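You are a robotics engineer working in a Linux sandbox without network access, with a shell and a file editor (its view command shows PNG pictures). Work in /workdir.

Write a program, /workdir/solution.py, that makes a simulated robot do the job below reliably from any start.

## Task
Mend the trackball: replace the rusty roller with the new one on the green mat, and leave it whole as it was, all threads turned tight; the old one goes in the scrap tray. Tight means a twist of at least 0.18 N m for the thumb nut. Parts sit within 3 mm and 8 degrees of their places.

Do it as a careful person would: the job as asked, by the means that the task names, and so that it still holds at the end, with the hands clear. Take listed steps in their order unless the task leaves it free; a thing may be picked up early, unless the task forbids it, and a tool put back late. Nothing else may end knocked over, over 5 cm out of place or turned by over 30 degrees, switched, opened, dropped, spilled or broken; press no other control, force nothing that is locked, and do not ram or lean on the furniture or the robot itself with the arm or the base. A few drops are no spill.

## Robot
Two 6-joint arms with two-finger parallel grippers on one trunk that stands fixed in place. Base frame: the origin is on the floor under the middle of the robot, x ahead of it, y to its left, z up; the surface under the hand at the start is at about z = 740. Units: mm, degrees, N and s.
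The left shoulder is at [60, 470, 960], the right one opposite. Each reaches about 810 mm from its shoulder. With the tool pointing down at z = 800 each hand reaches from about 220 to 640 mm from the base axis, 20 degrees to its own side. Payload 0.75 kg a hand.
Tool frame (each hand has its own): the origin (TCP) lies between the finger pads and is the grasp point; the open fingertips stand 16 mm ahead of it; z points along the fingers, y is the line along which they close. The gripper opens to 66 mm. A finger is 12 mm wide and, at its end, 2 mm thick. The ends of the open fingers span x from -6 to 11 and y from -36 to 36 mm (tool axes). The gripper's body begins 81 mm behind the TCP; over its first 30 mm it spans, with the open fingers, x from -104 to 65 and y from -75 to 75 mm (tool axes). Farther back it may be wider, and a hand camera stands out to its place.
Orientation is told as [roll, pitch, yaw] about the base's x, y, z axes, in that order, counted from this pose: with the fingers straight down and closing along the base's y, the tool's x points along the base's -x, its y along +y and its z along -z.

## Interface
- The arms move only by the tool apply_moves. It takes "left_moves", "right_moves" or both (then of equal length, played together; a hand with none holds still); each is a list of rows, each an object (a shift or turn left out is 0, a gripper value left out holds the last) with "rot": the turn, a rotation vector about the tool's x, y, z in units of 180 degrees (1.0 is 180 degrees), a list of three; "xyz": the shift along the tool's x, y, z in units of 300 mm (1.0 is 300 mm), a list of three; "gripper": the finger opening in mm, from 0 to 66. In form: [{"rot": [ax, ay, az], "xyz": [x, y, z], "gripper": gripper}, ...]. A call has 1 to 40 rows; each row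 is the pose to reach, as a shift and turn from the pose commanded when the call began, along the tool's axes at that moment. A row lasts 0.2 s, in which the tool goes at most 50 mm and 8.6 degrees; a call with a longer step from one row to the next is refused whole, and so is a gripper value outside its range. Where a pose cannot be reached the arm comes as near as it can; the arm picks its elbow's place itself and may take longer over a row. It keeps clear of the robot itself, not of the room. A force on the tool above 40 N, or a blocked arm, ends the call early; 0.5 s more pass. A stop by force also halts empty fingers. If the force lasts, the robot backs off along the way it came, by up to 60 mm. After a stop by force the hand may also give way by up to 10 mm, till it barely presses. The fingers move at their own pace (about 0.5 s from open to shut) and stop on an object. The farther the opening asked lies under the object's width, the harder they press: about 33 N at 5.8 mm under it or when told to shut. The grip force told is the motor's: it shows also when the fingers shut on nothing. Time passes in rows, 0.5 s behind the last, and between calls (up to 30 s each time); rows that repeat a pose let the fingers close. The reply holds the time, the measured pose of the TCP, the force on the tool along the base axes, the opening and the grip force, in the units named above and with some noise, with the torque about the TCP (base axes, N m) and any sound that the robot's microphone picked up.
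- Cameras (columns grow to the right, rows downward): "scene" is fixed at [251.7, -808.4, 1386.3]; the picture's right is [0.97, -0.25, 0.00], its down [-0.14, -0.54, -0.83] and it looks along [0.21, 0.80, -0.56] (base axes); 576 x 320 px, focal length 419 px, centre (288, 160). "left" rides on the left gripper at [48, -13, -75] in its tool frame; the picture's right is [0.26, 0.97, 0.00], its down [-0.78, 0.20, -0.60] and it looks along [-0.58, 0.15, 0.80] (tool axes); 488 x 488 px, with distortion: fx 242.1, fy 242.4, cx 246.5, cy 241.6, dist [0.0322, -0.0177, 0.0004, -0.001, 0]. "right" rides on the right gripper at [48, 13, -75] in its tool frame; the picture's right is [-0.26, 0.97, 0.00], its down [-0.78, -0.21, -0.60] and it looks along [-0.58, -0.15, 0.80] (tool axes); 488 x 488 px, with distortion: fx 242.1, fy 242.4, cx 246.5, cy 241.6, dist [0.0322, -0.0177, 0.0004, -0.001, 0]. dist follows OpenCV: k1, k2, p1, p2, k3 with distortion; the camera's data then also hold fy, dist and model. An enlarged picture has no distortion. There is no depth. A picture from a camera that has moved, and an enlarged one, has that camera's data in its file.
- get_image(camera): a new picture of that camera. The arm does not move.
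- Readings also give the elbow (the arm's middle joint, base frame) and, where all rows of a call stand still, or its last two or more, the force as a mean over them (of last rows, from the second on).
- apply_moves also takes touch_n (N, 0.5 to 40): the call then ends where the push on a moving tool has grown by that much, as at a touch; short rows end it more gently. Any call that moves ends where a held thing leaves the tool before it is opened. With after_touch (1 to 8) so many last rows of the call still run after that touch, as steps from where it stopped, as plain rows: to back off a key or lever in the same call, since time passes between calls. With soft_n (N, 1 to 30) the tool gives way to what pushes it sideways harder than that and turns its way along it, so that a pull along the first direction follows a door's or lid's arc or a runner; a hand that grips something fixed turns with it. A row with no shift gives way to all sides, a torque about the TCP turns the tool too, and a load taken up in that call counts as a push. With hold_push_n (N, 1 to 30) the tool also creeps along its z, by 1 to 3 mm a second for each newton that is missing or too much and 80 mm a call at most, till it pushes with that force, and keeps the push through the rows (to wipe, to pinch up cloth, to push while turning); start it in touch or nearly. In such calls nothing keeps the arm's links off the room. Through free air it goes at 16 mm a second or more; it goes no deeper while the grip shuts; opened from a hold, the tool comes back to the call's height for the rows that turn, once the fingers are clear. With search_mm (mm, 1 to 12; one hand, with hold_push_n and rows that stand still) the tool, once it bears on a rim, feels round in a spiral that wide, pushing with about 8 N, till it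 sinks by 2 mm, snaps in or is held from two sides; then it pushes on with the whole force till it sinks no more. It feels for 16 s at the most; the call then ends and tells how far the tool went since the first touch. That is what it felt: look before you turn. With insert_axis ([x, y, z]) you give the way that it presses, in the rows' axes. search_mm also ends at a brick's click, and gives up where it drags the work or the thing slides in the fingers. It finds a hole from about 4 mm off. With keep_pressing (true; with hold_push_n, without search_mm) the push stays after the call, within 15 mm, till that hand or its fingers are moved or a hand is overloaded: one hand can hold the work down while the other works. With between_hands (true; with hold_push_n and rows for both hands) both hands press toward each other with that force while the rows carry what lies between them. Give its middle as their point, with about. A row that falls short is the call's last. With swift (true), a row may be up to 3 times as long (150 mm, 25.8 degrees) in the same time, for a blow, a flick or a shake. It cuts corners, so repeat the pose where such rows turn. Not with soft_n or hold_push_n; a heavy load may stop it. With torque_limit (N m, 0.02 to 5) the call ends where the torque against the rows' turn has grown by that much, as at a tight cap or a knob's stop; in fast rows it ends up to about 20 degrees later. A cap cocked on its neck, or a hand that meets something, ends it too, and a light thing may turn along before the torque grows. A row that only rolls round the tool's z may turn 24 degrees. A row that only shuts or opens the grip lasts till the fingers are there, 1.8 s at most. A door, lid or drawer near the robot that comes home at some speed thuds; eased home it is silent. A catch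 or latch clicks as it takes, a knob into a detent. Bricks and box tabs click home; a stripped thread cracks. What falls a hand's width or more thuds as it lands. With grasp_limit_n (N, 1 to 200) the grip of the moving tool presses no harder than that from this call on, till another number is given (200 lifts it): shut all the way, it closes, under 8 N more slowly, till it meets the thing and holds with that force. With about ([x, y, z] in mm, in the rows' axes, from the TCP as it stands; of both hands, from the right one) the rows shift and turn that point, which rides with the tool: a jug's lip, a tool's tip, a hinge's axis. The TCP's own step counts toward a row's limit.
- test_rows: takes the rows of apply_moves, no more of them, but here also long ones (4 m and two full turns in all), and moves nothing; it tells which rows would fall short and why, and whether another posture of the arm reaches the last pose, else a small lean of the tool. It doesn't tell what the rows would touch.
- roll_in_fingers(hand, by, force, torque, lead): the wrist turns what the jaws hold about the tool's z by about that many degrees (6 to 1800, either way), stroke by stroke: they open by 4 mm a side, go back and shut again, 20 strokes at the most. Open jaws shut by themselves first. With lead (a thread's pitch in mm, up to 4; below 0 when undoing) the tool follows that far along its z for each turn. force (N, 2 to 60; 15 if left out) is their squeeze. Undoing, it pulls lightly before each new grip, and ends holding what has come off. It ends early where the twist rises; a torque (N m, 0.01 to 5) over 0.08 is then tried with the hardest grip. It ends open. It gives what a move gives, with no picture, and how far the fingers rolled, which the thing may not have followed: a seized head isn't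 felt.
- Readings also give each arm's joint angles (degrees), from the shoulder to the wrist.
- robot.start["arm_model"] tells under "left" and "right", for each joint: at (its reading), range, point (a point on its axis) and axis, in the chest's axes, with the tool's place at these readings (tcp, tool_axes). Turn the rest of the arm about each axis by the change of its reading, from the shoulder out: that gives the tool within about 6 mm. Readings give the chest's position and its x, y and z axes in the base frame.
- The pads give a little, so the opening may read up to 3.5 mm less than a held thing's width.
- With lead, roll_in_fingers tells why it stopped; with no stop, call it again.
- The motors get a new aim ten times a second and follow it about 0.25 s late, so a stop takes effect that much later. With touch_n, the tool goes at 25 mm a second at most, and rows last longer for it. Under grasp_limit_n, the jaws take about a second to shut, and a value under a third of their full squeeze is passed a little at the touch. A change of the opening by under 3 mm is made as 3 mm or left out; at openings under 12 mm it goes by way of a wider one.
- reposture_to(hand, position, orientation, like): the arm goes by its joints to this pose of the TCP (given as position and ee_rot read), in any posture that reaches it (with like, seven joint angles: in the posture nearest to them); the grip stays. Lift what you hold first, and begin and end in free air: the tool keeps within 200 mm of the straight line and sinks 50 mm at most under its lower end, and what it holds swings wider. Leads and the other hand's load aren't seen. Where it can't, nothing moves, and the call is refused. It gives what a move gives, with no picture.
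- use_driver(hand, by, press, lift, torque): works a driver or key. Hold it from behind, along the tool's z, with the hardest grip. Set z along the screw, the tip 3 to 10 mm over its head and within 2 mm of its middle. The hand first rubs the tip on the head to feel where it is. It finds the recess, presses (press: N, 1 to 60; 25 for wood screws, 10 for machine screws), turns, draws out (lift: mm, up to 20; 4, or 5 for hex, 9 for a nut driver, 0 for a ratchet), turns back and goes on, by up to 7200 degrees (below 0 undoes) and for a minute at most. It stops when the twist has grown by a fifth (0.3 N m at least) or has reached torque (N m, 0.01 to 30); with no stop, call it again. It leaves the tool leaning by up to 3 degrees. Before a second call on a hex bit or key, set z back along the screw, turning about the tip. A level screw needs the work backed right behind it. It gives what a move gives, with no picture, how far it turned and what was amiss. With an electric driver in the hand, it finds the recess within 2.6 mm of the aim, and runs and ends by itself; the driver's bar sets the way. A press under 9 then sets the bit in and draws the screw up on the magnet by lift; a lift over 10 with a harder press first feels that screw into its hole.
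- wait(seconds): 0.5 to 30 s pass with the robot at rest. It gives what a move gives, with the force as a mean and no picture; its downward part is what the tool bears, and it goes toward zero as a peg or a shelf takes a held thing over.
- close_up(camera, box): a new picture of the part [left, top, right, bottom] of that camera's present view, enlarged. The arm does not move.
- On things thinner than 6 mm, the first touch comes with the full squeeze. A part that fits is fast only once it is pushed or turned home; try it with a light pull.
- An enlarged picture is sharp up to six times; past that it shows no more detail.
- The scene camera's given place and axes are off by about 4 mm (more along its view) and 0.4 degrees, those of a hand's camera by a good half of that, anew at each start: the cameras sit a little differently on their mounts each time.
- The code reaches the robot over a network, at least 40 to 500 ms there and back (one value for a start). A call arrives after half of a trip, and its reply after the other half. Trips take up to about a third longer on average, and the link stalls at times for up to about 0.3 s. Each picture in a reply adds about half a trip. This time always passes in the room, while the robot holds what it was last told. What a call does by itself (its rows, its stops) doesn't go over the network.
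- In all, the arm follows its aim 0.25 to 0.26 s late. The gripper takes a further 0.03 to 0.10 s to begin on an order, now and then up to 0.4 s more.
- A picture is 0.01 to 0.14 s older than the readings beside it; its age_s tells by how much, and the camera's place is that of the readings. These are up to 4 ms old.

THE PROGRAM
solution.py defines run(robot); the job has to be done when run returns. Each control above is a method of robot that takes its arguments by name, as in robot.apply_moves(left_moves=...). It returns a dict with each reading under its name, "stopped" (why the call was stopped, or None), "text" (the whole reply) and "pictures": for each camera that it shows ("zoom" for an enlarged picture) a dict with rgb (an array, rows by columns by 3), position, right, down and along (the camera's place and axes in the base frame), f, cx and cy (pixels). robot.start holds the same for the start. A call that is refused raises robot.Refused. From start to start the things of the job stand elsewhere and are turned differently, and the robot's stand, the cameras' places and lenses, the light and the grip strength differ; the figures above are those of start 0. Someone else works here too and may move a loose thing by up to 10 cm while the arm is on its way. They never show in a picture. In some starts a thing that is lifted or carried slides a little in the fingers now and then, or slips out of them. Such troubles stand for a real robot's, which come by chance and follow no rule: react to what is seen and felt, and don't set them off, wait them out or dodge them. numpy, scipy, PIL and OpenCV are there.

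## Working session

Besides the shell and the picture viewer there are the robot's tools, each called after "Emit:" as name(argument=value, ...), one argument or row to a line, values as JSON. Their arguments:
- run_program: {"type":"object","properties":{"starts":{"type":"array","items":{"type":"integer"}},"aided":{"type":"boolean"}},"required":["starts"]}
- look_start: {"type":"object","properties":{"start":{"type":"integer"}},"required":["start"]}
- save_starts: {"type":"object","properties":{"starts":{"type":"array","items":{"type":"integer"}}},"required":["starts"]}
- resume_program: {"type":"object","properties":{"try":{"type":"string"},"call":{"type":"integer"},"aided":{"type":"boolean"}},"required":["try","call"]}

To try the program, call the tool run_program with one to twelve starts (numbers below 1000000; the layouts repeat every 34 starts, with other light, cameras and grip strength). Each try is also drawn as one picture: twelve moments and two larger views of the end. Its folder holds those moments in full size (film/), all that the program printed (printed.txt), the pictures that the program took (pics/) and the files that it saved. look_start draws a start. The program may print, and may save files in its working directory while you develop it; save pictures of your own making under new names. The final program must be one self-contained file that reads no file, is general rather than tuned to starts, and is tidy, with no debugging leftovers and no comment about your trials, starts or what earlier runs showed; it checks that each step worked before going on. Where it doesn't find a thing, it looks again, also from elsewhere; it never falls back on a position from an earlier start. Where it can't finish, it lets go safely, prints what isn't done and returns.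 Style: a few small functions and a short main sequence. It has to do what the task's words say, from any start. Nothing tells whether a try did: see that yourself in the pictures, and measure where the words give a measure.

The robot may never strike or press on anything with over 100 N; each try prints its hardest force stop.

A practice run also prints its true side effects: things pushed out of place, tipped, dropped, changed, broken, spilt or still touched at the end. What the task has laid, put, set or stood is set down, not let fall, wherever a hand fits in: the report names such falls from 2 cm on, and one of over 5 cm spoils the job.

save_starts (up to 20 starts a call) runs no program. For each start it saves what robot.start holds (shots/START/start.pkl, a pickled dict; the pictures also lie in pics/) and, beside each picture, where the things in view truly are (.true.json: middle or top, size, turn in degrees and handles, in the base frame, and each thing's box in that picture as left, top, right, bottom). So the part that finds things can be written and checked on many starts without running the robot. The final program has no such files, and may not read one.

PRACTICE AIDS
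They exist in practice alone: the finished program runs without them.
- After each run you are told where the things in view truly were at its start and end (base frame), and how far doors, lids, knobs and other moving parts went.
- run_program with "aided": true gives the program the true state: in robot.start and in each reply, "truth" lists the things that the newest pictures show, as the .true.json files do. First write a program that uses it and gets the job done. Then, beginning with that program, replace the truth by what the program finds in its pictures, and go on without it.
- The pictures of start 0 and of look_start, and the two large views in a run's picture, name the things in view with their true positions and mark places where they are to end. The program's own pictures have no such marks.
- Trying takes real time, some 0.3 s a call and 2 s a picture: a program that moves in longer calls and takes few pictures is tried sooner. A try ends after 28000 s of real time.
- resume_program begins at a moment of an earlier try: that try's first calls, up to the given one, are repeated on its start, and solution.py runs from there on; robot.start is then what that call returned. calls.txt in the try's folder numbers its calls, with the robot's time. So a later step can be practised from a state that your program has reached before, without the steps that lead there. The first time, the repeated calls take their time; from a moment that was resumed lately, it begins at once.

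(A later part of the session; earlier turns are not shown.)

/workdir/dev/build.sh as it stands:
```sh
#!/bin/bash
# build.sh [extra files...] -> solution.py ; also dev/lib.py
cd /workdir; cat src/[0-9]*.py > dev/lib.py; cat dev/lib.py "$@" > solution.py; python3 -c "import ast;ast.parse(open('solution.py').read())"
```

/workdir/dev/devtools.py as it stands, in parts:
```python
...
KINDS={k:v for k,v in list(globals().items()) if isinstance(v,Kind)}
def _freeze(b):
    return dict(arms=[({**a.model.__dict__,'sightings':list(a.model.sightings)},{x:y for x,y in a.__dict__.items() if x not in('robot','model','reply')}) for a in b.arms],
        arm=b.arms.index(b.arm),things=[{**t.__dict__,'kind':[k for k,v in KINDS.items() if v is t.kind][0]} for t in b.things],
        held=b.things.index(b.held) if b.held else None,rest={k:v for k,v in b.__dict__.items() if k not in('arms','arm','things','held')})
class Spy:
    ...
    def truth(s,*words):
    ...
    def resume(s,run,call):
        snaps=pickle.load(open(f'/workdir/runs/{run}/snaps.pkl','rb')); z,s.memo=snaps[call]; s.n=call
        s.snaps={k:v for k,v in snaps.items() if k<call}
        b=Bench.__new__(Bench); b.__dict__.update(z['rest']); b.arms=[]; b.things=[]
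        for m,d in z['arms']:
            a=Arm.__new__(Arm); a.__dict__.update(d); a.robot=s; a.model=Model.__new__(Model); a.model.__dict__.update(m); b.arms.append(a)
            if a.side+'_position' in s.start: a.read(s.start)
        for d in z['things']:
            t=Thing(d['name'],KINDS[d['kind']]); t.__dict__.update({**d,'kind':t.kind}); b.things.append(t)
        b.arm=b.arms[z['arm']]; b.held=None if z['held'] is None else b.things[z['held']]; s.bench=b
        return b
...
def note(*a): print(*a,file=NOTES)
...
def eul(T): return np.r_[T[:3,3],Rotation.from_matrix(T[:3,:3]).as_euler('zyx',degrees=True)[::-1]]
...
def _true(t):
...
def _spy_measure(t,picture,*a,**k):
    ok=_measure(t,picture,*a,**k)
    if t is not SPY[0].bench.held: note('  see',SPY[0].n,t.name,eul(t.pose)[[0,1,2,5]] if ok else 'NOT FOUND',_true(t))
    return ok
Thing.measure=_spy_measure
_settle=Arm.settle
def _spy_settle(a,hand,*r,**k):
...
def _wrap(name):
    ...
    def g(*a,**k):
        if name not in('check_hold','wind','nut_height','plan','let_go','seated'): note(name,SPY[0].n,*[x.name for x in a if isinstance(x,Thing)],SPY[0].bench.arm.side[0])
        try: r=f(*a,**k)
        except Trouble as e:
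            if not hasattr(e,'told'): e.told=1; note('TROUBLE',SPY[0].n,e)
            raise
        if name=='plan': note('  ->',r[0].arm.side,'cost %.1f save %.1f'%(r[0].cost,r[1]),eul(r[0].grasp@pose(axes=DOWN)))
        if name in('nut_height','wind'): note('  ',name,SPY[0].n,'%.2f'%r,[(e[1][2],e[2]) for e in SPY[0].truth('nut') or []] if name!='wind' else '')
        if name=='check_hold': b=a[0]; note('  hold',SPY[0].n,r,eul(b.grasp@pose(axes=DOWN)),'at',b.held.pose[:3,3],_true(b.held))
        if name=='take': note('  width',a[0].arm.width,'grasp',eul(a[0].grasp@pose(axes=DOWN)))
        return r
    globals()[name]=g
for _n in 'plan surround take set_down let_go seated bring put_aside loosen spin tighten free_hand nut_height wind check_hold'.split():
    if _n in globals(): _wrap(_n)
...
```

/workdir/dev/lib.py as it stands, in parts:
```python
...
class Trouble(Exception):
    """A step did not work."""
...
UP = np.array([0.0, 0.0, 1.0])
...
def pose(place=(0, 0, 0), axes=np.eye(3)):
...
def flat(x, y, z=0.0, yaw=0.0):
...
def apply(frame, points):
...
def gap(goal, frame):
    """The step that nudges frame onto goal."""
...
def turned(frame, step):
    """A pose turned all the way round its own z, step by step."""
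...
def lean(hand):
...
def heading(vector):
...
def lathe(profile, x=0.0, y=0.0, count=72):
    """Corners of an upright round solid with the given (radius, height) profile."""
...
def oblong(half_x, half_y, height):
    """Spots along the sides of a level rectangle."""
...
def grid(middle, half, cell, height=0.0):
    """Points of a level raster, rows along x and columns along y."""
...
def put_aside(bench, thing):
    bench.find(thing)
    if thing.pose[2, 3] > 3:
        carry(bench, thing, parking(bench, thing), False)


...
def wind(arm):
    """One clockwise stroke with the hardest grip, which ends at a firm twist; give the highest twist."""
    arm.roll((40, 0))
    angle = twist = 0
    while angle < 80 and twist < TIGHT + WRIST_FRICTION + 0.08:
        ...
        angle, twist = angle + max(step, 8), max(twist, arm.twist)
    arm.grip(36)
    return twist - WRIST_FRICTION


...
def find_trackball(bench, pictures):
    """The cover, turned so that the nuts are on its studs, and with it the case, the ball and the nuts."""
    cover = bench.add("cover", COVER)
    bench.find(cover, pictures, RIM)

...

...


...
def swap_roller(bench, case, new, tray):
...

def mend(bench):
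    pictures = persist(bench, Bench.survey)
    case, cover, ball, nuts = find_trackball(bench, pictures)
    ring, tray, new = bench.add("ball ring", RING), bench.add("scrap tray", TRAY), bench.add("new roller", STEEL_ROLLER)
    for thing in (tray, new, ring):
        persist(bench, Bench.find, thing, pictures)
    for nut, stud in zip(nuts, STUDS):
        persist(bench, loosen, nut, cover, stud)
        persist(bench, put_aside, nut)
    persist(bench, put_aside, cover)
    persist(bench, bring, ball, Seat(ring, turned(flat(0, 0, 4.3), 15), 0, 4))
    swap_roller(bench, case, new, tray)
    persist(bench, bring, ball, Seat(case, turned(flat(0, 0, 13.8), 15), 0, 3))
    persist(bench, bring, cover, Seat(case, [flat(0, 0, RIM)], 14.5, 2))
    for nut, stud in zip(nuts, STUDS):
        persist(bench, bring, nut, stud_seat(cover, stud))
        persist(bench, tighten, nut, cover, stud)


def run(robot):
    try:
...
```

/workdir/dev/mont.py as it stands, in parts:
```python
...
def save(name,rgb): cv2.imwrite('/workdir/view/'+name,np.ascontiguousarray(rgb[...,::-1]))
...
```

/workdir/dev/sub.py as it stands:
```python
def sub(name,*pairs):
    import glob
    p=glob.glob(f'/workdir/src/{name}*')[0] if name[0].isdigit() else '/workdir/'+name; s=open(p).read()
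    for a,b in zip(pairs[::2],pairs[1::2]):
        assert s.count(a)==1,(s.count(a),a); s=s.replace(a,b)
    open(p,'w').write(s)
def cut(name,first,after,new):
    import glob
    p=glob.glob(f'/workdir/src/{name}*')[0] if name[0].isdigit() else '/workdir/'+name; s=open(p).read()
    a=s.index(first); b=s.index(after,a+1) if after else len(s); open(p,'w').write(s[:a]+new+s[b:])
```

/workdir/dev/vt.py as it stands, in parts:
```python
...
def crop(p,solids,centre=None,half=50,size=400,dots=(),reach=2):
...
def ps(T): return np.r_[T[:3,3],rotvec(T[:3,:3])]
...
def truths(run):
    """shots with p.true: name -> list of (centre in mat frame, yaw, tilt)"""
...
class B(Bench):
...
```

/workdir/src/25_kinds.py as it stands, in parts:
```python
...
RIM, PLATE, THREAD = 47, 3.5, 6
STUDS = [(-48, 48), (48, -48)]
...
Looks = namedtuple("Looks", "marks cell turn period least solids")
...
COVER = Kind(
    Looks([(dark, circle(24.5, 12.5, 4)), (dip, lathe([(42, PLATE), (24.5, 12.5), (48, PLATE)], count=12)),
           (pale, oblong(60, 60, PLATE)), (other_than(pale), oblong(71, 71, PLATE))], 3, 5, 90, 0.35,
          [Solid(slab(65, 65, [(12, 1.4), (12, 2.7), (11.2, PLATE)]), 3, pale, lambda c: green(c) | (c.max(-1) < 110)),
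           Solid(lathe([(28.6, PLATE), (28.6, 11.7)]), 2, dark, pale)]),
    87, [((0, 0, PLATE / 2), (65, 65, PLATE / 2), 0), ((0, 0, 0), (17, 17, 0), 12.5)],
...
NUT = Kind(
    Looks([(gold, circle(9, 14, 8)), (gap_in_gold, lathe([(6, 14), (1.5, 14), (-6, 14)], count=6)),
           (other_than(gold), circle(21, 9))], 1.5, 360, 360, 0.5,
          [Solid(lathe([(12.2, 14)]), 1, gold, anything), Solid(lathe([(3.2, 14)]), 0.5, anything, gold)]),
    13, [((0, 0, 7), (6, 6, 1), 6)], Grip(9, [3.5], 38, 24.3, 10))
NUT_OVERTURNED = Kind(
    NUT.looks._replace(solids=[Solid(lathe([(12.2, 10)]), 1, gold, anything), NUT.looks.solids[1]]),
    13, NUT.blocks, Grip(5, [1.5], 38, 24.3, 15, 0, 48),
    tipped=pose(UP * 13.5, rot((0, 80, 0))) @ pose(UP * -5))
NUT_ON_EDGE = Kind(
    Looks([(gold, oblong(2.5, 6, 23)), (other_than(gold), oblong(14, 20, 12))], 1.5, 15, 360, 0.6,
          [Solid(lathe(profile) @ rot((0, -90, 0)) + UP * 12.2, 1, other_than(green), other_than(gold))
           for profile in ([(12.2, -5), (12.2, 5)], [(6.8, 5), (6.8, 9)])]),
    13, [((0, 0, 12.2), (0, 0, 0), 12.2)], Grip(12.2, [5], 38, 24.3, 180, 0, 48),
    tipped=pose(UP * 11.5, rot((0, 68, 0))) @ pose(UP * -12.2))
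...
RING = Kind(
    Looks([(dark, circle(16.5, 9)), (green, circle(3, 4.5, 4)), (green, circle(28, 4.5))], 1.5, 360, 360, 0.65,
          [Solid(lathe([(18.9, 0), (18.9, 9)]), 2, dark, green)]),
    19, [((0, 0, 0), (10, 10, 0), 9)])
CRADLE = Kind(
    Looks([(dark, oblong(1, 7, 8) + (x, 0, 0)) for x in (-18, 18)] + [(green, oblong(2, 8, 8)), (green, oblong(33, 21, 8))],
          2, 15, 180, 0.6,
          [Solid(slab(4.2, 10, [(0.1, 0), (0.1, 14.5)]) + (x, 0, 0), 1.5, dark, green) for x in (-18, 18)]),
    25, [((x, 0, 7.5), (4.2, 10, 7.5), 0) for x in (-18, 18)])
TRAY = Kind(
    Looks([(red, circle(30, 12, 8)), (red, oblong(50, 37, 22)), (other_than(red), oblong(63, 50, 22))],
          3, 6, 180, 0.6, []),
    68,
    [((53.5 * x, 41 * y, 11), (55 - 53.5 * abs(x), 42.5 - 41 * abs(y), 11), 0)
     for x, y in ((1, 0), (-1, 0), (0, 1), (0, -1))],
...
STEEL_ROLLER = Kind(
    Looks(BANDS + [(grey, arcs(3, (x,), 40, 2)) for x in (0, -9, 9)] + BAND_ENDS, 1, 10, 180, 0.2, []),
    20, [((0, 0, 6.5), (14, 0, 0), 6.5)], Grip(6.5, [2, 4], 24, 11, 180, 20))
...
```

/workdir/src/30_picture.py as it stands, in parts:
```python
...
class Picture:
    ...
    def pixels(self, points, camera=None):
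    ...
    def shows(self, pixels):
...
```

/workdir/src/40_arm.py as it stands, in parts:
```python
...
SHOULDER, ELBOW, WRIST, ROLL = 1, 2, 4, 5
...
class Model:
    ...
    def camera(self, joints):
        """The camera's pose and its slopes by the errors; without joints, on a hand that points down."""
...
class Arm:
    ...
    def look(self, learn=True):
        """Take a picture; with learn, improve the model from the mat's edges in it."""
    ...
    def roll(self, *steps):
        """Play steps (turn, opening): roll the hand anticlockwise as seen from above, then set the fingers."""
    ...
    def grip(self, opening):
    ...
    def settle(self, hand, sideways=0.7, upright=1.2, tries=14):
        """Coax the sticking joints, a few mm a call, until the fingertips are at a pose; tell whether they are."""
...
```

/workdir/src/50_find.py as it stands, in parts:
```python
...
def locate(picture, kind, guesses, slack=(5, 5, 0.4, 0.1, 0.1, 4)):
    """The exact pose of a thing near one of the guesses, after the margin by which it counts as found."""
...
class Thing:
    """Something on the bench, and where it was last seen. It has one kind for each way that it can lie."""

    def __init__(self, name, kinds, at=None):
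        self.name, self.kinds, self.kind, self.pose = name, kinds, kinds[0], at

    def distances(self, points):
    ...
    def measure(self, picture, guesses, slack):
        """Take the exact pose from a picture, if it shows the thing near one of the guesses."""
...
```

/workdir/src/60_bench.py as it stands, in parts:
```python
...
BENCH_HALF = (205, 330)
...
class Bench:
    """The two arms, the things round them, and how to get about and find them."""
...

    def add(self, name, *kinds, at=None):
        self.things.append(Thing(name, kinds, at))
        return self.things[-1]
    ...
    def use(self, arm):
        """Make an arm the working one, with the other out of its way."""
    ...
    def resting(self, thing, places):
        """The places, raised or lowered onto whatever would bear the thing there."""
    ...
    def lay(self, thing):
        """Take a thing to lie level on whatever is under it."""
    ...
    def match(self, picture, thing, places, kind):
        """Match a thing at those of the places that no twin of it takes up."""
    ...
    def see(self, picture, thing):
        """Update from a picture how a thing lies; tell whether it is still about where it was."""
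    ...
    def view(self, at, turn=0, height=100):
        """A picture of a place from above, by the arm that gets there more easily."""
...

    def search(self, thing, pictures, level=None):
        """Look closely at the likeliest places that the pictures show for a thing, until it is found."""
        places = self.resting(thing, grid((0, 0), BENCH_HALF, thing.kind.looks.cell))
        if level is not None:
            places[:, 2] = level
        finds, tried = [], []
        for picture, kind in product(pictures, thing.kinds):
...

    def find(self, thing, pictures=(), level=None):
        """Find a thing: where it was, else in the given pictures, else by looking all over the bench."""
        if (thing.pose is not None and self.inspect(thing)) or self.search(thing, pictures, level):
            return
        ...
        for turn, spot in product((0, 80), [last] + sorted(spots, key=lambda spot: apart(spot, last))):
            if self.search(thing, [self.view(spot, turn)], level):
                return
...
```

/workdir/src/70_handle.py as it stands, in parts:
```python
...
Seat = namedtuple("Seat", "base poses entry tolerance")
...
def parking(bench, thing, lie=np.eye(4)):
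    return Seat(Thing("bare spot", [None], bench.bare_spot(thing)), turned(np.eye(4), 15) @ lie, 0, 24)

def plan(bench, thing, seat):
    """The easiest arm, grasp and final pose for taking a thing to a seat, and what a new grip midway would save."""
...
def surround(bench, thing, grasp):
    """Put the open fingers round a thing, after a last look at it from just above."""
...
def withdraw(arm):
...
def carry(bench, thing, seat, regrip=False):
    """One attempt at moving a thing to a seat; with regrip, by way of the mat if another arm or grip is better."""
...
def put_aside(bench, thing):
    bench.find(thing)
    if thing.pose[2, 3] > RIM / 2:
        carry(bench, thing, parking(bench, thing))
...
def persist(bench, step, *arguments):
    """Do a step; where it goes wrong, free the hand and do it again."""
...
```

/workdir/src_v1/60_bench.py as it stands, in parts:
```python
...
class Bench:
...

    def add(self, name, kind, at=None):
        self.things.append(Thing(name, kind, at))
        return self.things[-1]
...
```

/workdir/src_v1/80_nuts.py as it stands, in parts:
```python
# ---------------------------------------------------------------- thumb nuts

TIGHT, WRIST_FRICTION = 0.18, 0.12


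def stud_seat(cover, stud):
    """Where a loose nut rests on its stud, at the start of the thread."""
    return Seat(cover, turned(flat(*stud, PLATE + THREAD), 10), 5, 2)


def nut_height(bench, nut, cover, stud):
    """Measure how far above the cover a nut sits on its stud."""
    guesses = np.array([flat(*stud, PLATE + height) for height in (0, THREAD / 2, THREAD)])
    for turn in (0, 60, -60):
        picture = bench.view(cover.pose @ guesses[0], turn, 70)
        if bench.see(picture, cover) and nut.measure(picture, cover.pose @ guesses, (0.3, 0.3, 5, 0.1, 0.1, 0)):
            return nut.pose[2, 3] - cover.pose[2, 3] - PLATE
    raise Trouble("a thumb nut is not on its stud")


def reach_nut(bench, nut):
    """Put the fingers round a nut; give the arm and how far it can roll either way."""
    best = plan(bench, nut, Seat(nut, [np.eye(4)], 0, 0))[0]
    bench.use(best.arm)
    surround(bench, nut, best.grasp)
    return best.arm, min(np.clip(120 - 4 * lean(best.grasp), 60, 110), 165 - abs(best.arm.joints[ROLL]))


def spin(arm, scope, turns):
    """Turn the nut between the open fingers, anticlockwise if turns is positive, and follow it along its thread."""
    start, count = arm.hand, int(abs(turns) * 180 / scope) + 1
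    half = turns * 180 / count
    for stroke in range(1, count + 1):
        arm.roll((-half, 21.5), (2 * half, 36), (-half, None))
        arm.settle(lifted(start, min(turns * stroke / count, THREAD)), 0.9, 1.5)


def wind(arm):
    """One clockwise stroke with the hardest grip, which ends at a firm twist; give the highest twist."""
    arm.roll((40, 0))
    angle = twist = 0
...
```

```bash
cd /workdir; cat > /tmp/edit.py <<'EOF'
from sub import *
sub('50','''        self.name, self.kinds, self.kind, self.pose = name, kinds, kinds[0], at
''','''        self.name, self.kinds, self.kind, self.pose = name, kinds, kinds[0] if kinds else None, at
''','"""Something on the bench, and where it was last seen. It has one kind for each way that it can lie."""',
'"""A thing and where it was last seen. It has one kind for each way that it can lie; a mere place has none."""')
sub('70','Thing("bare spot", [None],','Thing("bare spot", [],','thing.pose[2, 3] > RIM / 2','thing.pose[2, 3] > 3')
sub('60','def search(self, thing, pictures, level=None)','def search(self, thing, pictures)',
'''        if level is not None:
            places[:, 2] = level
''','''        if thing.kind is COVER:
            places = np.vstack([places, places * (1, 1, 0) + UP * RIM])
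''','pictures=(), level=None)','pictures=())','self.search(thing, pictures, level)','self.search(thing, pictures)','[self.view(spot, turn)], level)','[self.view(spot, turn)])',
'''    def add(self, name, *kinds, at=None):
        self.things.append(Thing(name, kinds, at))''','''    def add(self, name, kind, at=None):
        self.things.append(Thing(name, [kind], at))''')
open('/workdir/src/80_nuts.py','w').write('''# ---------------------------------------------------------------- thumb nuts

TIGHT, WRIST_FRICTION = 0.18, 0.12


def on_stud(bench, nut, cover, stud):
    """Look whether a nut is on its stud, and measure how high. Anywhere else it may lie any way up."""
    bench.find(cover)
    nut.kinds, nut.kind = [NUT], NUT
    guesses = np.array([flat(*stud, PLATE + height) for height in (0, THREAD / 2, THREAD)])
    for turn in (0, 60, -60):
        picture = bench.view(cover.pose @ guesses[0], turn, 70)
        if bench.see(picture, cover) and nut.measure(picture, cover.pose @ guesses, (0.3, 0.3, 5, 0.1, 0.1, 0)):
            return True
    nut.kinds = [NUT, NUT_OVERTURNED, NUT_ON_EDGE]
    return False


def turns_undone(nut, cover):
    """The thread's pitch is 1 mm, so this is the nut's height over the cover."""
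    return nut.pose[2, 3] - cover.pose[2, 3] - PLATE


def reach_nut(bench, nut, cover):
    """Put the fingers round a nut; give the hand's pose for turning it, with the fingertips just over the cover."""
    best = plan(bench, nut, Seat(nut, [np.eye(4)], 0, 0))[0]
    bench.use(best.arm)
    surround(bench, nut, best.grasp)
    hand = nut.pose @ best.grasp @ pose(UP * (turns_undone(nut, cover) + 0.5))
    best.arm.settle(hand, 0.9, 1.5)
    return hand


def follow_nut(arm, nut, hand):
    """Centre the open fingers on the nut again, in case the trackball has shifted; give the hand's new pose."""
    before = nut.pose
    nut.measure(arm.look(learn=False), [before], (3, 3, 1.5, 0.1, 0.1, 0))
    hand = pose(gap(nut.pose, before)[:3] * (1, 1, 0)) @ hand
    arm.settle(hand, 0.9, 1.5)
    return hand


def spin(arm, nut, hand, turns):
    """Turn a nut with a light grip, anticlockwise if turns is positive; give the hand's new pose."""
    scope = min(np.clip(120 - 4 * lean(hand), 60, 110), 165 - abs(arm.joints[ROLL]))
    count = int(abs(turns) * 180 / scope) + 1
    half = turns * 180 / count
    for _ in range(count):
        arm.roll((-half, 21.5), (2 * half, 36), (-half, None))
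        hand = follow_nut(arm, nut, hand)
    return hand


def wind(arm):
    """One clockwise stroke with the hardest grip, which ends at a firm twist; give the highest twist."""
    arm.roll((40, 0))
    angle = twist = 0
    while angle < 80 and twist < TIGHT + WRIST_FRICTION + 0.08:
        step = 16 if twist < 0.15 else 5
        arm.roll((-step, None))
        angle, twist = angle + max(step, 8), max(twist, arm.twist)
    arm.roll((0, 36), (np.clip(angle - 40, -20, 40), None))
    return twist - WRIST_FRICTION


def take_off(bench, nut, cover, stud):
    """Unscrew a nut and lay it on the mat."""
    if on_stud(bench, nut, cover, stud):
        hand = reach_nut(bench, nut, cover)
        bench.arm.roll((-20, 0), (50, 36), (-30, None))
        spin(bench.arm, nut, hand, max(THREAD - turns_undone(nut, cover), 0) + 2)
        withdraw(bench.arm)
        if on_stud(bench, nut, cover, stud) and turns_undone(nut, cover) < THREAD - 1.5:
            raise Trouble("a thumb nut does not come loose")
    put_aside(bench, nut)


def stand_upright(bench, nut):
    """Find a nut and, while it lies upside down or on its edge, tip it over."""
    for _ in range(5):
        bench.find(nut)
        if nut.kind is NUT:
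            return
        carry(bench, nut, parking(bench, nut, nut.kind.tipped))
        bench.lay(nut)
    raise Trouble("a thumb nut does not stand upright")


def screw_on(bench, nut, cover, stud):
    """Set a nut on its stud, run it down and turn it until two strokes have met a tight twist."""
    if not on_stud(bench, nut, cover, stud):
        stand_upright(bench, nut)
        carry(bench, nut, Seat(cover, turned(flat(*stud, PLATE + THREAD), 10), 5, 2), regrip=True)
        if not on_stud(bench, nut, cover, stud):
            raise Trouble("a thumb nut is not on its stud")
    hand, twists = reach_nut(bench, nut, cover), []
    if turns_undone(nut, cover) > 2:
        hand = spin(bench.arm, nut, hand, 1 - min(turns_undone(nut, cover), THREAD + 0.5))
    for _ in range(20):
        twists += [twist for twist in [wind(bench.arm)] if twist > TIGHT]
        hand = follow_nut(bench.arm, nut, hand)
        if len(twists) == 2:
            break
    withdraw(bench.arm)
    if len(twists) < 2 or not on_stud(bench, nut, cover, stud) or turns_undone(nut, cover) > 2.5:
        raise Trouble("a thumb nut is not tight on the cover")
    print(f"A thumb nut is tight at {max(twists):.2f} N m.")


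''')
sub('90','bench.find(cover, pictures, RIM)','persist(bench, Bench.find, cover, pictures)')
cut('90','def mend','def run','''def mend(bench):
    pictures = persist(bench, Bench.survey)
    case, cover, ball, nuts = find_trackball(bench, pictures)
    ring, tray, new = bench.add("ball ring", RING), bench.add("scrap tray", TRAY), bench.add("new roller", STEEL_ROLLER)
    for thing in (tray, new, ring):
        persist(bench, Bench.find, thing, pictures)
    persist(bench, Bench.search, bench.add("cradle", CRADLE), pictures)
    for nut, stud in zip(nuts, STUDS):
        persist(bench, take_off, nut, cover, stud)
    persist(bench, put_aside, cover)
    persist(bench, Bench.find, ring)
    persist(bench, bring, ball, Seat(Thing("ball ring", [], ring.pose), turned(flat(0, 0, 4.3), 15), 0, 4))
    swap_roller(bench, case, new, tray)
    persist(bench, bring, ball, Seat(case, turned(flat(0, 0, 13.8), 15), 0, 3))
    persist(bench, bring, cover, Seat(case, [flat(0, 0, RIM)], 14.5, 2))
    for nut, stud in zip(nuts, STUDS):
        persist(bench, screw_on, nut, cover, stud)


''')
EOF
PYTHONPATH=dev python3 /tmp/edit.py; dev/build.sh; cat dev/vt.py
```

```text
import sys,pickle,glob; sys.path.insert(0,'/workdir/dev')
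from lib import *
from mont import grid as tile, save
np.set_printoptions(precision=2,suppress=True,linewidth=200)
def shots(*runs):
    out={}
    for r in runs:
        f=min(glob.glob(f'/workdir/runs/{r}*/shots.pkl'),key=len)
        for n,side,pics,cam,tcp,w,*more in pickle.load(open(f,'rb')):
            if pics[side]['rgb'] is None: pics[side]['rgb']=cv2.imread(f.replace('shots.pkl','look_%04d.png'%n))[...,::-1]
            p=Picture(pics[side]); p.camera=cam; p.tcp=tcp; p.width=w; p.side=side; p.n=n; p.more=more; out[n]=p
            H=p.hand=tcp if more else tcp@TIPS
            for f_ in finger_spots(w): p.blank(apply(H,f_))
    return out
def crop(p,solids,centre=None,half=50,size=400,dots=(),reach=2):
    if centre is None: centre=solids[0].corners.mean(0)
    c=p.pixels(np.array(centre,float)) if len(centre)==3 else np.array(centre,float); k=size/2/half
    M=np.array([[k,0,size/2-k*c[0]],[0,k,size/2-k*c[1]]]); im=cv2.warpAffine(p.rgb,M,(size,size),flags=cv2.INTER_CUBIC).clip(0,255).astype(np.uint8)
    def dot(us,col):
        for u in us: cv2.circle(im,tuple((16*((u-c)*k+size/2)).astype(int).tolist()),16,col,-1,cv2.LINE_AA,4)
    for s in solids:
        dot(p.pixels(outline(s,p.camera[:3,3])[0]),(255,0,255))
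        if reach: dot(p.edges(s,p.camera,reach)[1],(0,255,255))
    if len(dots): dot(p.pixels(np.array(dots,float)),(255,0,0))
    cv2.putText(im,str(getattr(p,'n','')),(3,14),0,.5,(255,0,255),1)
    return im
def ps(T): return np.r_[T[:3,3],rotvec(T[:3,:3])]
from scipy.optimize import least_squares
def polydist(p,s,cam,found):
    P,T=outline(s._replace(spacing=min(s.spacing,.5)),cam[:3,3]); u=p.pixels(P,cam); t=p.pixels(P+.05*T,cam)-u; t/=norm(t,axis=1,keepdims=True)+1e-12
    from scipy.spatial import cKDTree
    i=cKDTree(u).query(found)[1]; d=found-u[i]; return d[:,0]*-t[i,1]+d[:,1]*t[i,0]
def shape_fit(pics,make,x0,reaches=(6,3,2),camfree=True,prior=None):
    """make(x)->solids"""
    x=np.array(x0,float); x0=x.copy()
    for r in reaches:
        if camfree and r<=3:
            for p in pics:
                if not hasattr(p,'cam0'): p.cam0=p.camera
                p.camera=p.fit_camera(make(x)+MAT,p.cam0,np.diag(np.square([.3]*3+[.06]*3)),[2]).pose
        E=[[p.edges(s,p.camera,r)[1] for s in make(x)] for p in pics]
        def res(x,split=False):
            ss=make(x); R=[np.concatenate([polydist(p,s,p.camera,e[k]) if len(e[k]) else np.zeros(0) for p,e in zip(pics,E)]) for k,s in enumerate(ss)]
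            return R if split else np.r_[np.concatenate(R),(x-x0)*.02]
        x=least_squares(res,x,loss='cauchy',f_scale=r/6,jac=lambda x:np.array([(res(x+d)-res(x))/.02 for d in .02*np.eye(len(x))]).T,max_nfev=6).x
    print('x',x,'\n  n,med|r|',[(len(r),round(float(np.median(np.abs(r))),2)) for r in res(x,True)])
    return x
def truths(run):
    """shots with p.true: name -> list of (centre in mat frame, yaw, tilt)"""
    S=shots(run); o=None
    for p in S.values():
        for n,c,*_ in p.more[1] or []:
            if n=='green mat': o=np.r_[c[:2],746.5]
    for p in S.values():
        p.true={}
        for n,c,y,t in p.more[1] or []: p.true.setdefault(n,[]).append((np.array(c)-o,y,t))
    return S
class B(Bench):
    def __init__(s): s.things=[]; s.held=None
```

```bash
cd /workdir; cat > /tmp/edit.py <<'EOF'
from sub import *
sub('80','arm.roll((0, 36), (np.clip(angle - 40, -20, 40), None))','arm.grip(36)','(-half, 21.5)','(-half, 21)')
sub('dev/devtools.py',
"things=[{**t.__dict__,'kind':[k for k,v in KINDS.items() if v is t.kind][0]} for t in b.things]","things=[{**t.__dict__,'kind':kname(t.kind),'kinds':[kname(k) for k in t.kinds]} for t in b.things]",
"def _freeze(b):","def kname(kind): return [k for k,v in KINDS.items() if v is kind][0]\ndef _freeze(b):",
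"t=Thing(d['name'],KINDS[d['kind']]); t.__dict__.update({**d,'kind':t.kind}); b.things.append(t)","t=Thing(d['name'],[KINDS[k] for k in d.get('kinds',[d['kind']])],d['pose']); t.kind=KINDS[d['kind']]; b.things.append(t)",
"""    if t is not SPY[0].bench.held: note('  see',SPY[0].n,t.name,eul(t.pose)[[0,1,2,5]] if ok else 'NOT FOUND',_true(t))
    return ok
Thing.measure=_spy_measure
""","""    if t is not SPY[0].bench.held: note('  meas',SPY[0].n,t.name,eul(t.pose)[[0,1,2,5]] if ok else 'none',_true(t))
    return ok
Thing.measure=_spy_measure
_see=Bench.see
def _spy_see(b,picture,t):
    ok=_see(b,picture,t); note('  see',SPY[0].n,t.name,kname(t.kind) if len(t.kinds)>1 else '',eul(t.pose)[[0,1,2,5]] if ok else 'NOT FOUND',_true(t))
    return ok
Bench.see=_spy_see
_pin=Bench.pinpoint
def _spy_pin(b,t,*a):
    z=t.pose[2,3]; ok=_pin(b,t,*a)
    if abs(t.pose[2,3]-z)>2.5: note('  PINPOINT',SPY[0].n,t.name,z,'->',t.pose[:3,3])
    return ok
Bench.pinpoint=_spy_pin
""",
"('check_hold','wind','nut_height','plan','let_go','seated')","('check_hold','wind','plan','let_go','seated')",
"""        if name in('nut_height','wind'): note('  ',name,SPY[0].n,'%.2f'%r,[(e[1][2],e[2]) for e in SPY[0].truth('nut') or []] if name!='wind' else '')
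""","""        if name=='wind': note('  ',name,SPY[0].n,'%.2f'%r)
""","loosen spin tighten free_hand nut_height wind","take_off spin screw_on stand_upright free_hand wind")
EOF
PYTHONPATH=dev python3 /tmp/edit.py; dev/build.sh dev/devtools.py
cat > dev/t44.py <<'EOF'
from vt import *
import time
ims=[]
for run in ['023_start%d'%s for s in (0,1,2,3,11,13,23,30)]:
    S=truths(run); pics=list(S.values())[2:18]
    b=B(); t=b.add('cradle',CRADLE); t0=time.time()
    places=b.resting(t,grid((0,0),BENCH_HALF,2)); finds=[]
    for p in pics:
        rays=places-p.camera[:3,3]; near=places[norm(rays[:,:2],axis=1)<-1.3*rays[:,2]]
        r,g=b.match(p,t,near[p.shows(p.pixels(near))],CRADLE); finds.append((r,p.n,g))
    finds.sort(key=lambda f:-f[0])
    print(run,'%.1fs'%(time.time()-t0),[(round(r,2),n,g[:2,3].round().tolist(),round(heading(g[:,0]))) for r,n,g in finds[:5]])
    r,n,g=finds[0]; m,at=locate(S[n],CRADLE,[g]); print('   ',m,ps(at))
    ims.append(crop(S[n],[s._replace(corners=apply(at,s.corners)) for s in CRADLE.looks.solids],at[:3,3],60,300))
save(tile(ims,4),'/workdir/view/a.png') if 0 else cv2.imwrite('/workdir/view/a.png',np.vstack([np.hstack(ims[:4]),np.hstack(ims[4:])])[...,::-1])
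EOF
cd dev; python3 t44.py
```

```text
023_start0 10.7s [(np.float64(1.0), 9, [83.0, 140.0], 0), (np.float64(1.0), 19, [85.0, 138.0], 60), (np.float64(1.0), 21, [81.0, 141.0], 0), (np.float64(0.88), 7, [83.0, 140.0], 15), (np.float64(0.88), 24, [-71.0, -169.0], -90)]
    -0.2639833246128592 [ 83.59 141.17   0.03   0.    -0.01  -1.07]
023_start1 10.6s [(np.float64(1.0), 7, [83.0, 140.0], 15), (np.float64(1.0), 21, [82.0, 141.0], 0), (np.float64(1.0), 24, [-69.0, -171.0], -90), (np.float64(1.0), 28, [-72.0, -171.0], -90), (np.float64(1.0), 36, [85.0, 138.0], 75)]
    -0.1454632039827065 [ 83.24 141.47   0.02   0.    -0.01  13.97]
023_start2 12.6s [(np.float64(1.0), 7, [83.0, 140.0], 15), (np.float64(1.0), 9, [83.0, 140.0], -15), (np.float64(1.0), 19, [85.0, 138.0], 45), (np.float64(1.0), 21, [82.0, 141.0], 0), (np.float64(1.0), 36, [85.0, 138.0], 45)]
    -0.12730531420192046 [ 83.16 140.99   0.02   0.    -0.01  13.68]
023_start3 10.2s [(np.float64(1.0), 9, [83.0, 140.0], 0), (np.float64(1.0), 19, [85.0, 138.0], 45), (np.float64(1.0), 21, [82.0, 141.0], 0), (np.float64(1.0), 24, [-69.0, -170.0], -90), (np.float64(1.0), 28, [-72.0, -170.0], -90)]
    -0.26497186631510283 [ 83.1  139.9    0.02   0.    -0.01  -0.3 ]
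023_start11 11.4s [(np.float64(1.0), 7, [85.0, 140.0], 0), (np.float64(1.0), 9, [84.0, 140.0], 0), (np.float64(1.0), 13, [85.0, 140.0], 15), (np.float64(1.0), 21, [81.0, 140.0], 0), (np.float64(1.0), 24, [-69.0, -170.0], -90)]
    -0.15065909405774136 [ 83.92 139.05   0.01   0.    -0.01   1.69]
023_start13 9.7s [(np.float64(1.0), 7, [85.0, 140.0], 15), (np.float64(1.0), 19, [85.0, 138.0], 60), (np.float64(1.0), 21, [82.0, 141.0], 0), (np.float64(1.0), 23, [-69.0, -169.0], -90), (np.float64(1.0), 27, [-72.0, -170.0], -90)]
    -0.1535235738412487 [ 84.37 140.25   0.01   0.    -0.    17.04]
023_start23 10.5s [(np.float64(1.0), 9, [83.0, 140.0], -15), (np.float64(1.0), 13, [-70.0, -170.0], -90), (np.float64(1.0), 19, [85.0, 138.0], 60), (np.float64(1.0), 21, [81.0, 142.0], 0), (np.float64(1.0), 24, [-69.0, -170.0], -90)]
    -0.2691561782829978 [ 83.11 138.52   0.01   0.    -0.01 -14.89]
023_start30 9.5s [(np.float64(1.0), 13, [-69.0, -172.0], -90), (np.float64(1.0), 19, [85.0, 138.0], 60), (np.float64(1.0), 21, [83.0, 140.0], 0), (np.float64(1.0), 24, [-69.0, -170.0], -90), (np.float64(1.0), 28, [-71.0, -170.0], -90)]
    0.474755346205623 [ -70.28 -171.12    0.07   -0.01   -0.01  -89.82]
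```

View /workdir/view/a.png

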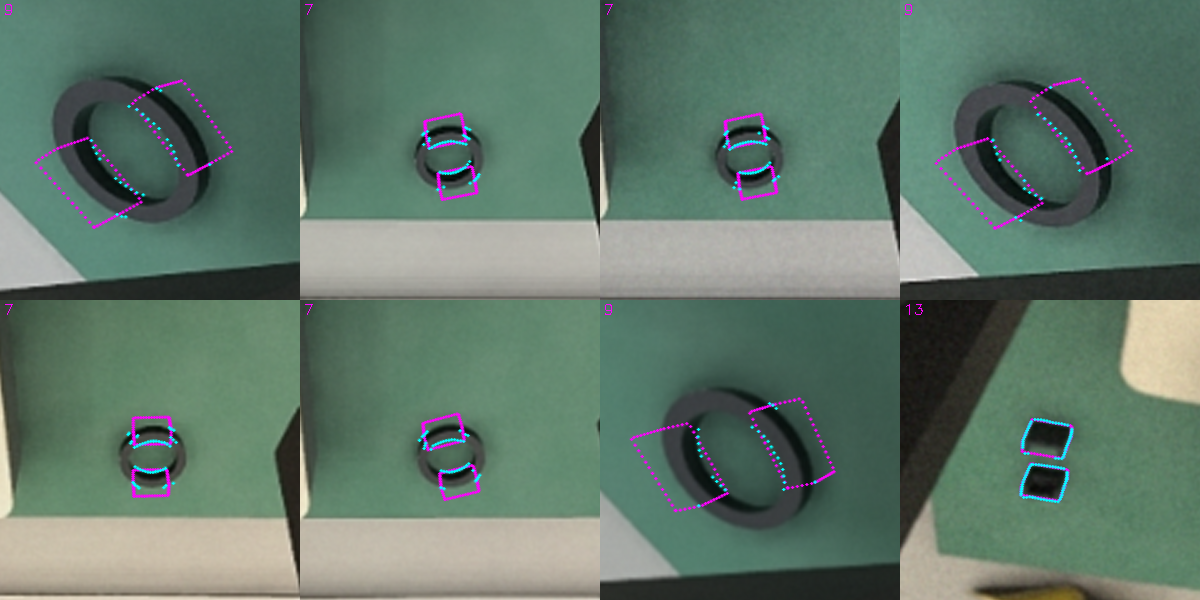

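```bash
cd /workdir; cat > /tmp/edit.py <<'EOF'
from sub import *
sub('25','''    Looks([(dark, oblong(1, 7, 8) + (x, 0, 0)) for x in (-18, 18)] + [(green, oblong(2, 8, 8)), (green, oblong(33, 21, 8))],
          2, 15, 180, 0.6,''','''    Looks([(dark, lathe([(3, 8)], x, count=2)) for x in (-18, 18)]
          + [(green, lathe([(3, 8)], 0, y, 2)) for y in (-16, 16)] + [(green, oblong(33, 21, 8))], 3, 15, 180, 0.6,''')
EOF
PYTHONPATH=dev python3 /tmp/edit.py; dev/build.sh dev/devtools.py; cd dev; sed -i 's/round(r,2)/round(float(r),2)/' t44.py; python3 t44.py
```

```text
023_start0 2.6s [(1.0, 7, [83.0, 140.0], 0), (1.0, 9, [83.0, 140.0], 0), (0.88, 21, [81.0, 148.0], 0), (0.88, 24, [-73.0, -169.0], -90), (0.88, 28, [-74.0, -168.0], -90)]
    -0.12871008544100163 [ 83.47 139.7    0.02  -0.    -0.01   0.9 ]
023_start1 1.9s [(1.0, 24, [-69.0, -171.0], 75), (1.0, 28, [-72.0, -171.0], 75), (1.0, 38, [-69.0, -170.0], 75), (0.99, 34, [-73.0, -169.0], -75), (0.97, 26, [-68.0, -173.0], -90)]
    0.3349930203172613 [ -69.78 -170.48   -0.04    0.     -0.01   89.58]
023_start2 1.9s [(1.0, 34, [-83.0, -200.0], 60), (0.94, 13, [-65.0, -172.0], -90), (0.94, 24, [-71.0, -166.0], 60), (0.94, 28, [-73.0, -168.0], 60), (0.94, 38, [-77.0, -188.0], 0)]
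    -0.23959704283877992 [ -79.04 -203.66    0.02    0.      0.     56.12]
023_start3 1.8s [(1.0, 24, [-69.0, -170.0], 75), (1.0, 28, [-72.0, -171.0], 75), (1.0, 34, [-72.0, -171.0], -90), (1.0, 38, [-69.0, -170.0], 75), (0.96, 26, [-70.0, -170.0], 75)]
    0.23782458427151076 [ -68.47 -169.68    0.08    0.01   -0.01   85.75]
023_start11 2.0s [(1.0, 24, [-69.0, -170.0], 75), (1.0, 28, [-72.0, -171.0], 75), (1.0, 38, [-69.0, -169.0], 75), (0.97, 34, [-73.0, -172.0], -90), (0.96, 26, [-71.0, -170.0], 75)]
    0.42177847295420545 [ -69.75 -169.91    0.16    0.01   -0.     89.82]
023_start13 1.7s [(1.0, 13, [-70.0, -172.0], 75), (1.0, 23, [-69.0, -169.0], 75), (1.0, 27, [-72.0, -170.0], 75), (1.0, 31, [-71.0, -169.0], 75), (1.0, 37, [-69.0, -169.0], 75)]
    0.5051938082473247 [ -70.23 -171.11    0.08    0.      0.     89.72]
023_start23 1.8s [(1.0, 7, [85.0, 140.0], 15), (1.0, 13, [-70.0, -169.0], 75), (1.0, 24, [-69.0, -170.0], 75), (1.0, 28, [-71.0, -170.0], 75), (1.0, 32, [-71.0, -170.0], 75)]
    -0.13743358630051564 [ 83.92 140.3    0.01   0.    -0.01  17.94]
023_start30 1.7s [(1.0, 13, [-70.0, -171.0], 75), (1.0, 24, [-69.0, -170.0], 75), (1.0, 28, [-72.0, -170.0], 75), (1.0, 34, [-68.0, -170.0], 75), (1.0, 38, [-69.0, -169.0], 75)]
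    0.44064048794252386 [ -70.27 -171.07    0.07   -0.      0.01   90.05]
```

View /workdir/view/a.png

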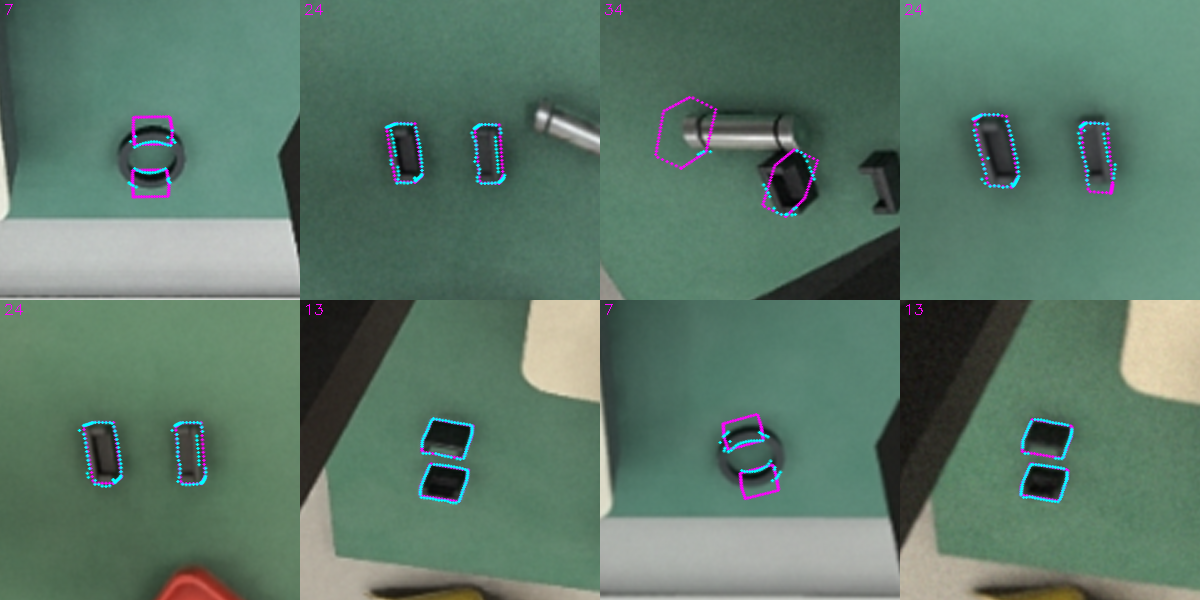

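```bash
cd /workdir; python3 -m pyflakes dev/lib.py 2>&1 | head; grep -n "laid\|level\|nut_height\|stud_seat\|loosen" dev/lib.py
```

```text
python3.13: No module named pyflakes
177:    """Spots along the sides of a level rectangle."""
189:    """Points of a level raster, rows along x and columns along y."""
855:        """Take a thing to lie level on whatever is under it."""
1124:            raise Trouble(f"the {thing.name} is not where it was laid")
```

Emit:
run_program(
  starts=[11,23,30,2],
  aided=true,
)

```text
start 11: the program ran to its end; ended at 1247 s after 737 calls; force stops 0; side effects: none; picture: runs/026_start11/film.png
truly, at the start (base frame, mm): roller middle [304.0, -31.0, 753.0], turned 32.0 degrees; yellow ball middle [445.0, -20.0, 786.0], turned -90.0 degrees; trackball cover middle [445.0, -20.0, 799.0], turned -90.0 degrees; thumb nut middle [397.0, 28.0, 804.0], turned -90.0 degrees; thumb nut middle [493.0, -68.0, 804.0], turned -90.0 degrees; scrap tray top [455.0, -181.0, 751.0], turned 139.0 degrees; trackball case middle [445.0, -20.0, 777.0], turned -90.0 degrees; green mat middle [415.0, -20.0, 751.0], turned -90.0 degrees; scrap tray middle [455.0, -181.0, 758.0], turned 139.0 degrees; pink arcade button middle [505.0, 360.0, 756.0], turned 90.0 degrees; yellow cloth middle [403.0, -447.0, 759.0], its own corners [[445.0, -549.0, 741.0], [428.0, -441.0, 741.0], [294.0, -359.0, 742.0], [481.0, -443.0, 742.0]], 25% lying open; gamepad leaflet middle [719.0, 90.0, 873.0], turned -90.0 degrees; teal arcade button middle [577.0, 360.0, 756.0], turned 90.0 degrees
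truly, at the end (base frame, mm): roller middle [305.0, -32.0, 754.0], turned 32.0 degrees; roller middle [434.0, -45.0, 769.0], turned 152.0 degrees; roller middle [473.0, -20.0, 769.0], turned -88.0 degrees; yellow ball middle [500.0, 120.0, 776.0], turned -72.0 degrees; trackball cover middle [385.0, 170.0, 753.0], turned -75.0 degrees; thumb nut middle [316.0, 26.0, 754.0], turned -11.0 degrees; thumb nut middle [316.0, -82.0, 754.0], turned 108.0 degrees; rusty roller middle [468.0, -167.0, 758.0], turned -76.0 degrees; scrap tray top [455.0, -181.0, 751.0], turned 139.0 degrees; yellow cloth middle [403.0, -447.0, 759.0], its own corners [[445.0, -549.0, 741.0], [428.0, -441.0, 741.0], [294.0, -359.0, 742.0], [481.0, -443.0, 742.0]], 25% lying open; pink arcade button middle [505.0, 360.0, 756.0], turned 90.0 degrees; pocket spray middle [305.0, -657.0, 783.0], turned -90.0 degrees; teal arcade button middle [577.0, 360.0, 756.0], turned 90.0 degrees; scrap tray middle [455.0, -181.0, 758.0], turned 139.0 degrees; dusting brush middle [305.0, -720.0, 777.0], turned -90.0 degrees; yellow arcade button middle [649.0, 360.0, 756.0], turned 90.0 degrees
The trackball is not mended: the rusty roller is not in its place.

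start 23: the program ran to its end; ended at 1646 s after 993 calls; force stops 0; side effects: none; picture: runs/026_start23/film.png
truly, at the start (base frame, mm): roller middle [232.0, 57.0, 747.0], turned 119.0 degrees; yellow ball middle [445.0, 180.0, 786.0], turned -90.0 degrees; trackball cover middle [445.0, 180.0, 799.0], turned -90.0 degrees; thumb nut middle [397.0, 228.0, 804.0], turned -90.0 degrees; thumb nut middle [493.0, 132.0, 804.0], turned -90.0 degrees; scrap tray top [526.0, 30.0, 751.0], turned 90.0 degrees; scrap tray middle [526.0, 30.0, 758.0], turned 90.0 degrees; trackball case middle [445.0, 180.0, 777.0], turned -90.0 degrees; green mat middle [415.0, 180.0, 751.0], turned -90.0 degrees; yellow cloth middle [403.0, -247.0, 759.0], its own corners [[445.0, -349.0, 741.0], [428.0, -241.0, 741.0], [294.0, -159.0, 742.0], [481.0, -243.0, 742.0]], 25% lying open; gamepad leaflet middle [719.0, 290.0, 873.0], turned -90.0 degrees; trackball leaflet middle [749.0, -145.0, 873.0], turned -90.0 degrees; pink arcade button middle [505.0, 560.0, 756.0], turned 90.0 degrees
truly, at the end (base frame, mm): roller middle [431.0, 203.0, 769.0], turned 30.0 degrees; yellow ball middle [444.0, 180.0, 786.0], turned -88.0 degrees; trackball cover middle [445.0, 180.0, 799.0], turned -90.0 degrees; thumb nut middle [492.0, 132.0, 804.0], turned -144.0 degrees; rusty roller middle [518.0, 31.0, 758.0], turned -34.0 degrees; scrap tray top [526.0, 30.0, 751.0], turned 90.0 degrees; pocket spray middle [305.0, -457.0, 783.0], turned -90.0 degrees; dusting brush middle [305.0, -520.0, 777.0], turned -90.0 degrees; yellow cloth middle [403.0, -247.0, 759.0], its own corners [[445.0, -349.0, 741.0], [428.0, -241.0, 741.0], [294.0, -159.0, 742.0], [481.0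, -243.0, 742.0]], 25% lying open; blue spray cap middle [305.0, -583.0, 753.0], turned 90.0 degrees; pink arcade button middle [505.0, 560.0, 756.0], turned 90.0 degrees; swab tube middle [305.0, -646.0, 780.0], turned -90.0 degrees; trackball case middle [444.0, 180.0, 777.0], turned -90.0 degrees; green mat middle [415.0, 180.0, 751.0], turned -90.0 degrees; black tray middle [470.0, -575.0, 754.0], turned -90.0 degrees; orange arcade button middle [505.0, 628.0, 756.0], turned 90.0 degrees
A thumb nut is tight at 0.28 N m.
A thumb nut is tight at 0.28 N m.

start 30: the program ran to its end; ended at 2320 s after 1116 calls; force stops 0; side effects: none; picture: runs/026_start30/film.png
truly, at the start (base frame, mm): roller middle [444.0, 226.0, 753.0], turned -175.0 degrees; yellow ball middle [495.0, 130.0, 786.0], turned -90.0 degrees; trackball cover middle [495.0, 130.0, 799.0], turned -90.0 degrees; thumb nut middle [447.0, 178.0, 804.0], turned -90.0 degrees; thumb nut middle [543.0, 82.0, 804.0], turned -90.0 degrees; scrap tray top [327.0, 136.0, 751.0], turned -89.0 degrees; scrap tray middle [326.0, 136.0, 758.0], turned -89.0 degrees; pink arcade button middle [555.0, 510.0, 756.0], turned 90.0 degrees; trackball case middle [495.0, 130.0, 777.0], turned -90.0 degrees; green mat middle [465.0, 130.0, 751.0], turned -90.0 degrees; teal arcade button middle [627.0, 510.0, 756.0], turned 90.0 degrees; yellow cloth middle [453.0, -297.0, 759.0], its own corners [[495.0, -399.0, 741.0], [479.0, -291.0, 741.0], [344.0, -209.0, 742.0], [531.0, -293.0, 742.0]], 25% lying open; white arcade button middle [627.0, 578.0, 756.0], turned 90.0 degrees; gamepad leaflet middle [769.0, 240.0, 873.0], turned -90.0 degrees; yellow arcade button middle [699.0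, 510.0, 756.0], turned 90.0 degrees
truly, at the end (base frame, mm): roller middle [444.0, 225.0, 754.0], turned -175.0 degrees; roller middle [485.0, 101.0, 769.0], turned 153.0 degrees; roller middle [524.0, 126.0, 769.0], turned -87.0 degrees; yellow ball middle [497.0, 125.0, 786.0], turned -87.0 degrees; trackball cover middle [471.0, 212.0, 789.0], turned -92.0 degrees; thumb nut middle [365.0, 24.0, 754.0], turned -128.0 degrees; thumb nut middle [450.0, -2.0, 754.0], turned -152.0 degrees; rusty roller middle [483.0, 147.0, 769.0], turned 33.0 degrees; scrap tray top [326.0, 136.0, 750.0], turned -90.0 degrees; pocket spray middle [355.0, -507.0, 783.0], turned -90.0 degrees; dusting brush middle [355.0, -570.0, 777.0], turned -90.0 degrees; yellow cloth middle [453.0, -297.0, 759.0], its own corners [[495.0, -399.0, 741.0], [479.0, -291.0, 741.0], [344.0, -209.0, 742.0], [531.0, -293.0, 742.0]], 25% lying open; blue spray cap middle [355.0, -633.0, 753.0], turned 90.0 degrees; scrap tray middle [325.0, 136.0, 757.0], turned -90.0 degrees; swab tube middle [355.0, -696.0, 780.0], turned -90.0 degrees; green mat middle [465.0, 130.0, 751.0], turned -90.0 degrees
The trackball is not mended: the cover is nowhere to be seen.

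start 2: the program ran to its end; ended at 1640 s after 925 calls; force stops 0; side effects: none; picture: runs/026_start2/film.png
truly, at the start (base frame, mm): roller middle [276.0, -216.0, 753.0], turned 89.0 degrees; yellow ball middle [395.0, -20.0, 786.0], turned -90.0 degrees; trackball cover middle [395.0, -20.0, 799.0], turned -90.0 degrees; thumb nut middle [347.0, 28.0, 804.0], turned -90.0 degrees; thumb nut middle [443.0, -68.0, 804.0], turned -90.0 degrees; scrap tray top [466.0, -174.0, 751.0], turned 109.0 degrees; scrap tray middle [466.0, -174.0, 758.0], turned 109.0 degrees; trackball case middle [395.0, -20.0, 777.0], turned -90.0 degrees; green mat middle [365.0, -20.0, 751.0], turned -90.0 degrees; yellow cloth middle [353.0, -447.0, 759.0], its own corners [[395.0, -549.0, 741.0], [379.0, -441.0, 741.0], [244.0, -359.0, 742.0], [431.0, -443.0, 742.0]], 25% lying open; trackball leaflet middle [669.0, -345.0, 873.0], turned -90.0 degrees; gamepad leaflet middle [669.0, 90.0, 873.0], turned -90.0 degrees; pink arcade button middle [455.0, 360.0, 756.0], turned 90.0 degrees; teal arcade button middle [527.0, 360.0, 756.0], turned 90.0 degrees
truly, at the end (base frame, mm): yellow ball middle [398.0, -21.0, 786.0], turned -57.0 degrees; trackball cover middle [398.0, -21.0, 799.0], turned -89.0 degrees; thumb nut middle [349.0, 26.0, 804.0], turned 147.0 degrees; thumb nut middle [447.0, -68.0, 804.0], turned 4.0 degrees; rusty roller middle [465.0, -176.0, 758.0], turned 46.0 degrees; scrap tray top [466.0, -174.0, 751.0], turned 109.0 degrees; yellow cloth middle [353.0, -447.0, 759.0], its own corners [[395.0, -549.0, 741.0], [379.0, -441.0, 741.0], [244.0, -359.0, 742.0], [431.0, -443.0, 742.0]], 25% lying open; pink arcade button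 middle [455.0, 360.0, 756.0], turned 90.0 degrees; pocket spray middle [255.0, -657.0, 783.0], turned -90.0 degrees; scrap tray middle [466.0, -174.0, 758.0], turned 109.0 degrees; yellow arcade button middle [599.0, 360.0, 756.0], turned 90.0 degrees; trackball leaflet middle [669.0, -345.0, 873.0], turned -90.0 degrees; arcade stick case middle [540.0, 620.0, 784.0], turned -90.0 degrees; dusting brush middle [255.0, -720.0, 777.0], turned -90.0 degrees
A thumb nut is tight at 0.41 N m.
A thumb nut is tight at 0.39 N m.
```

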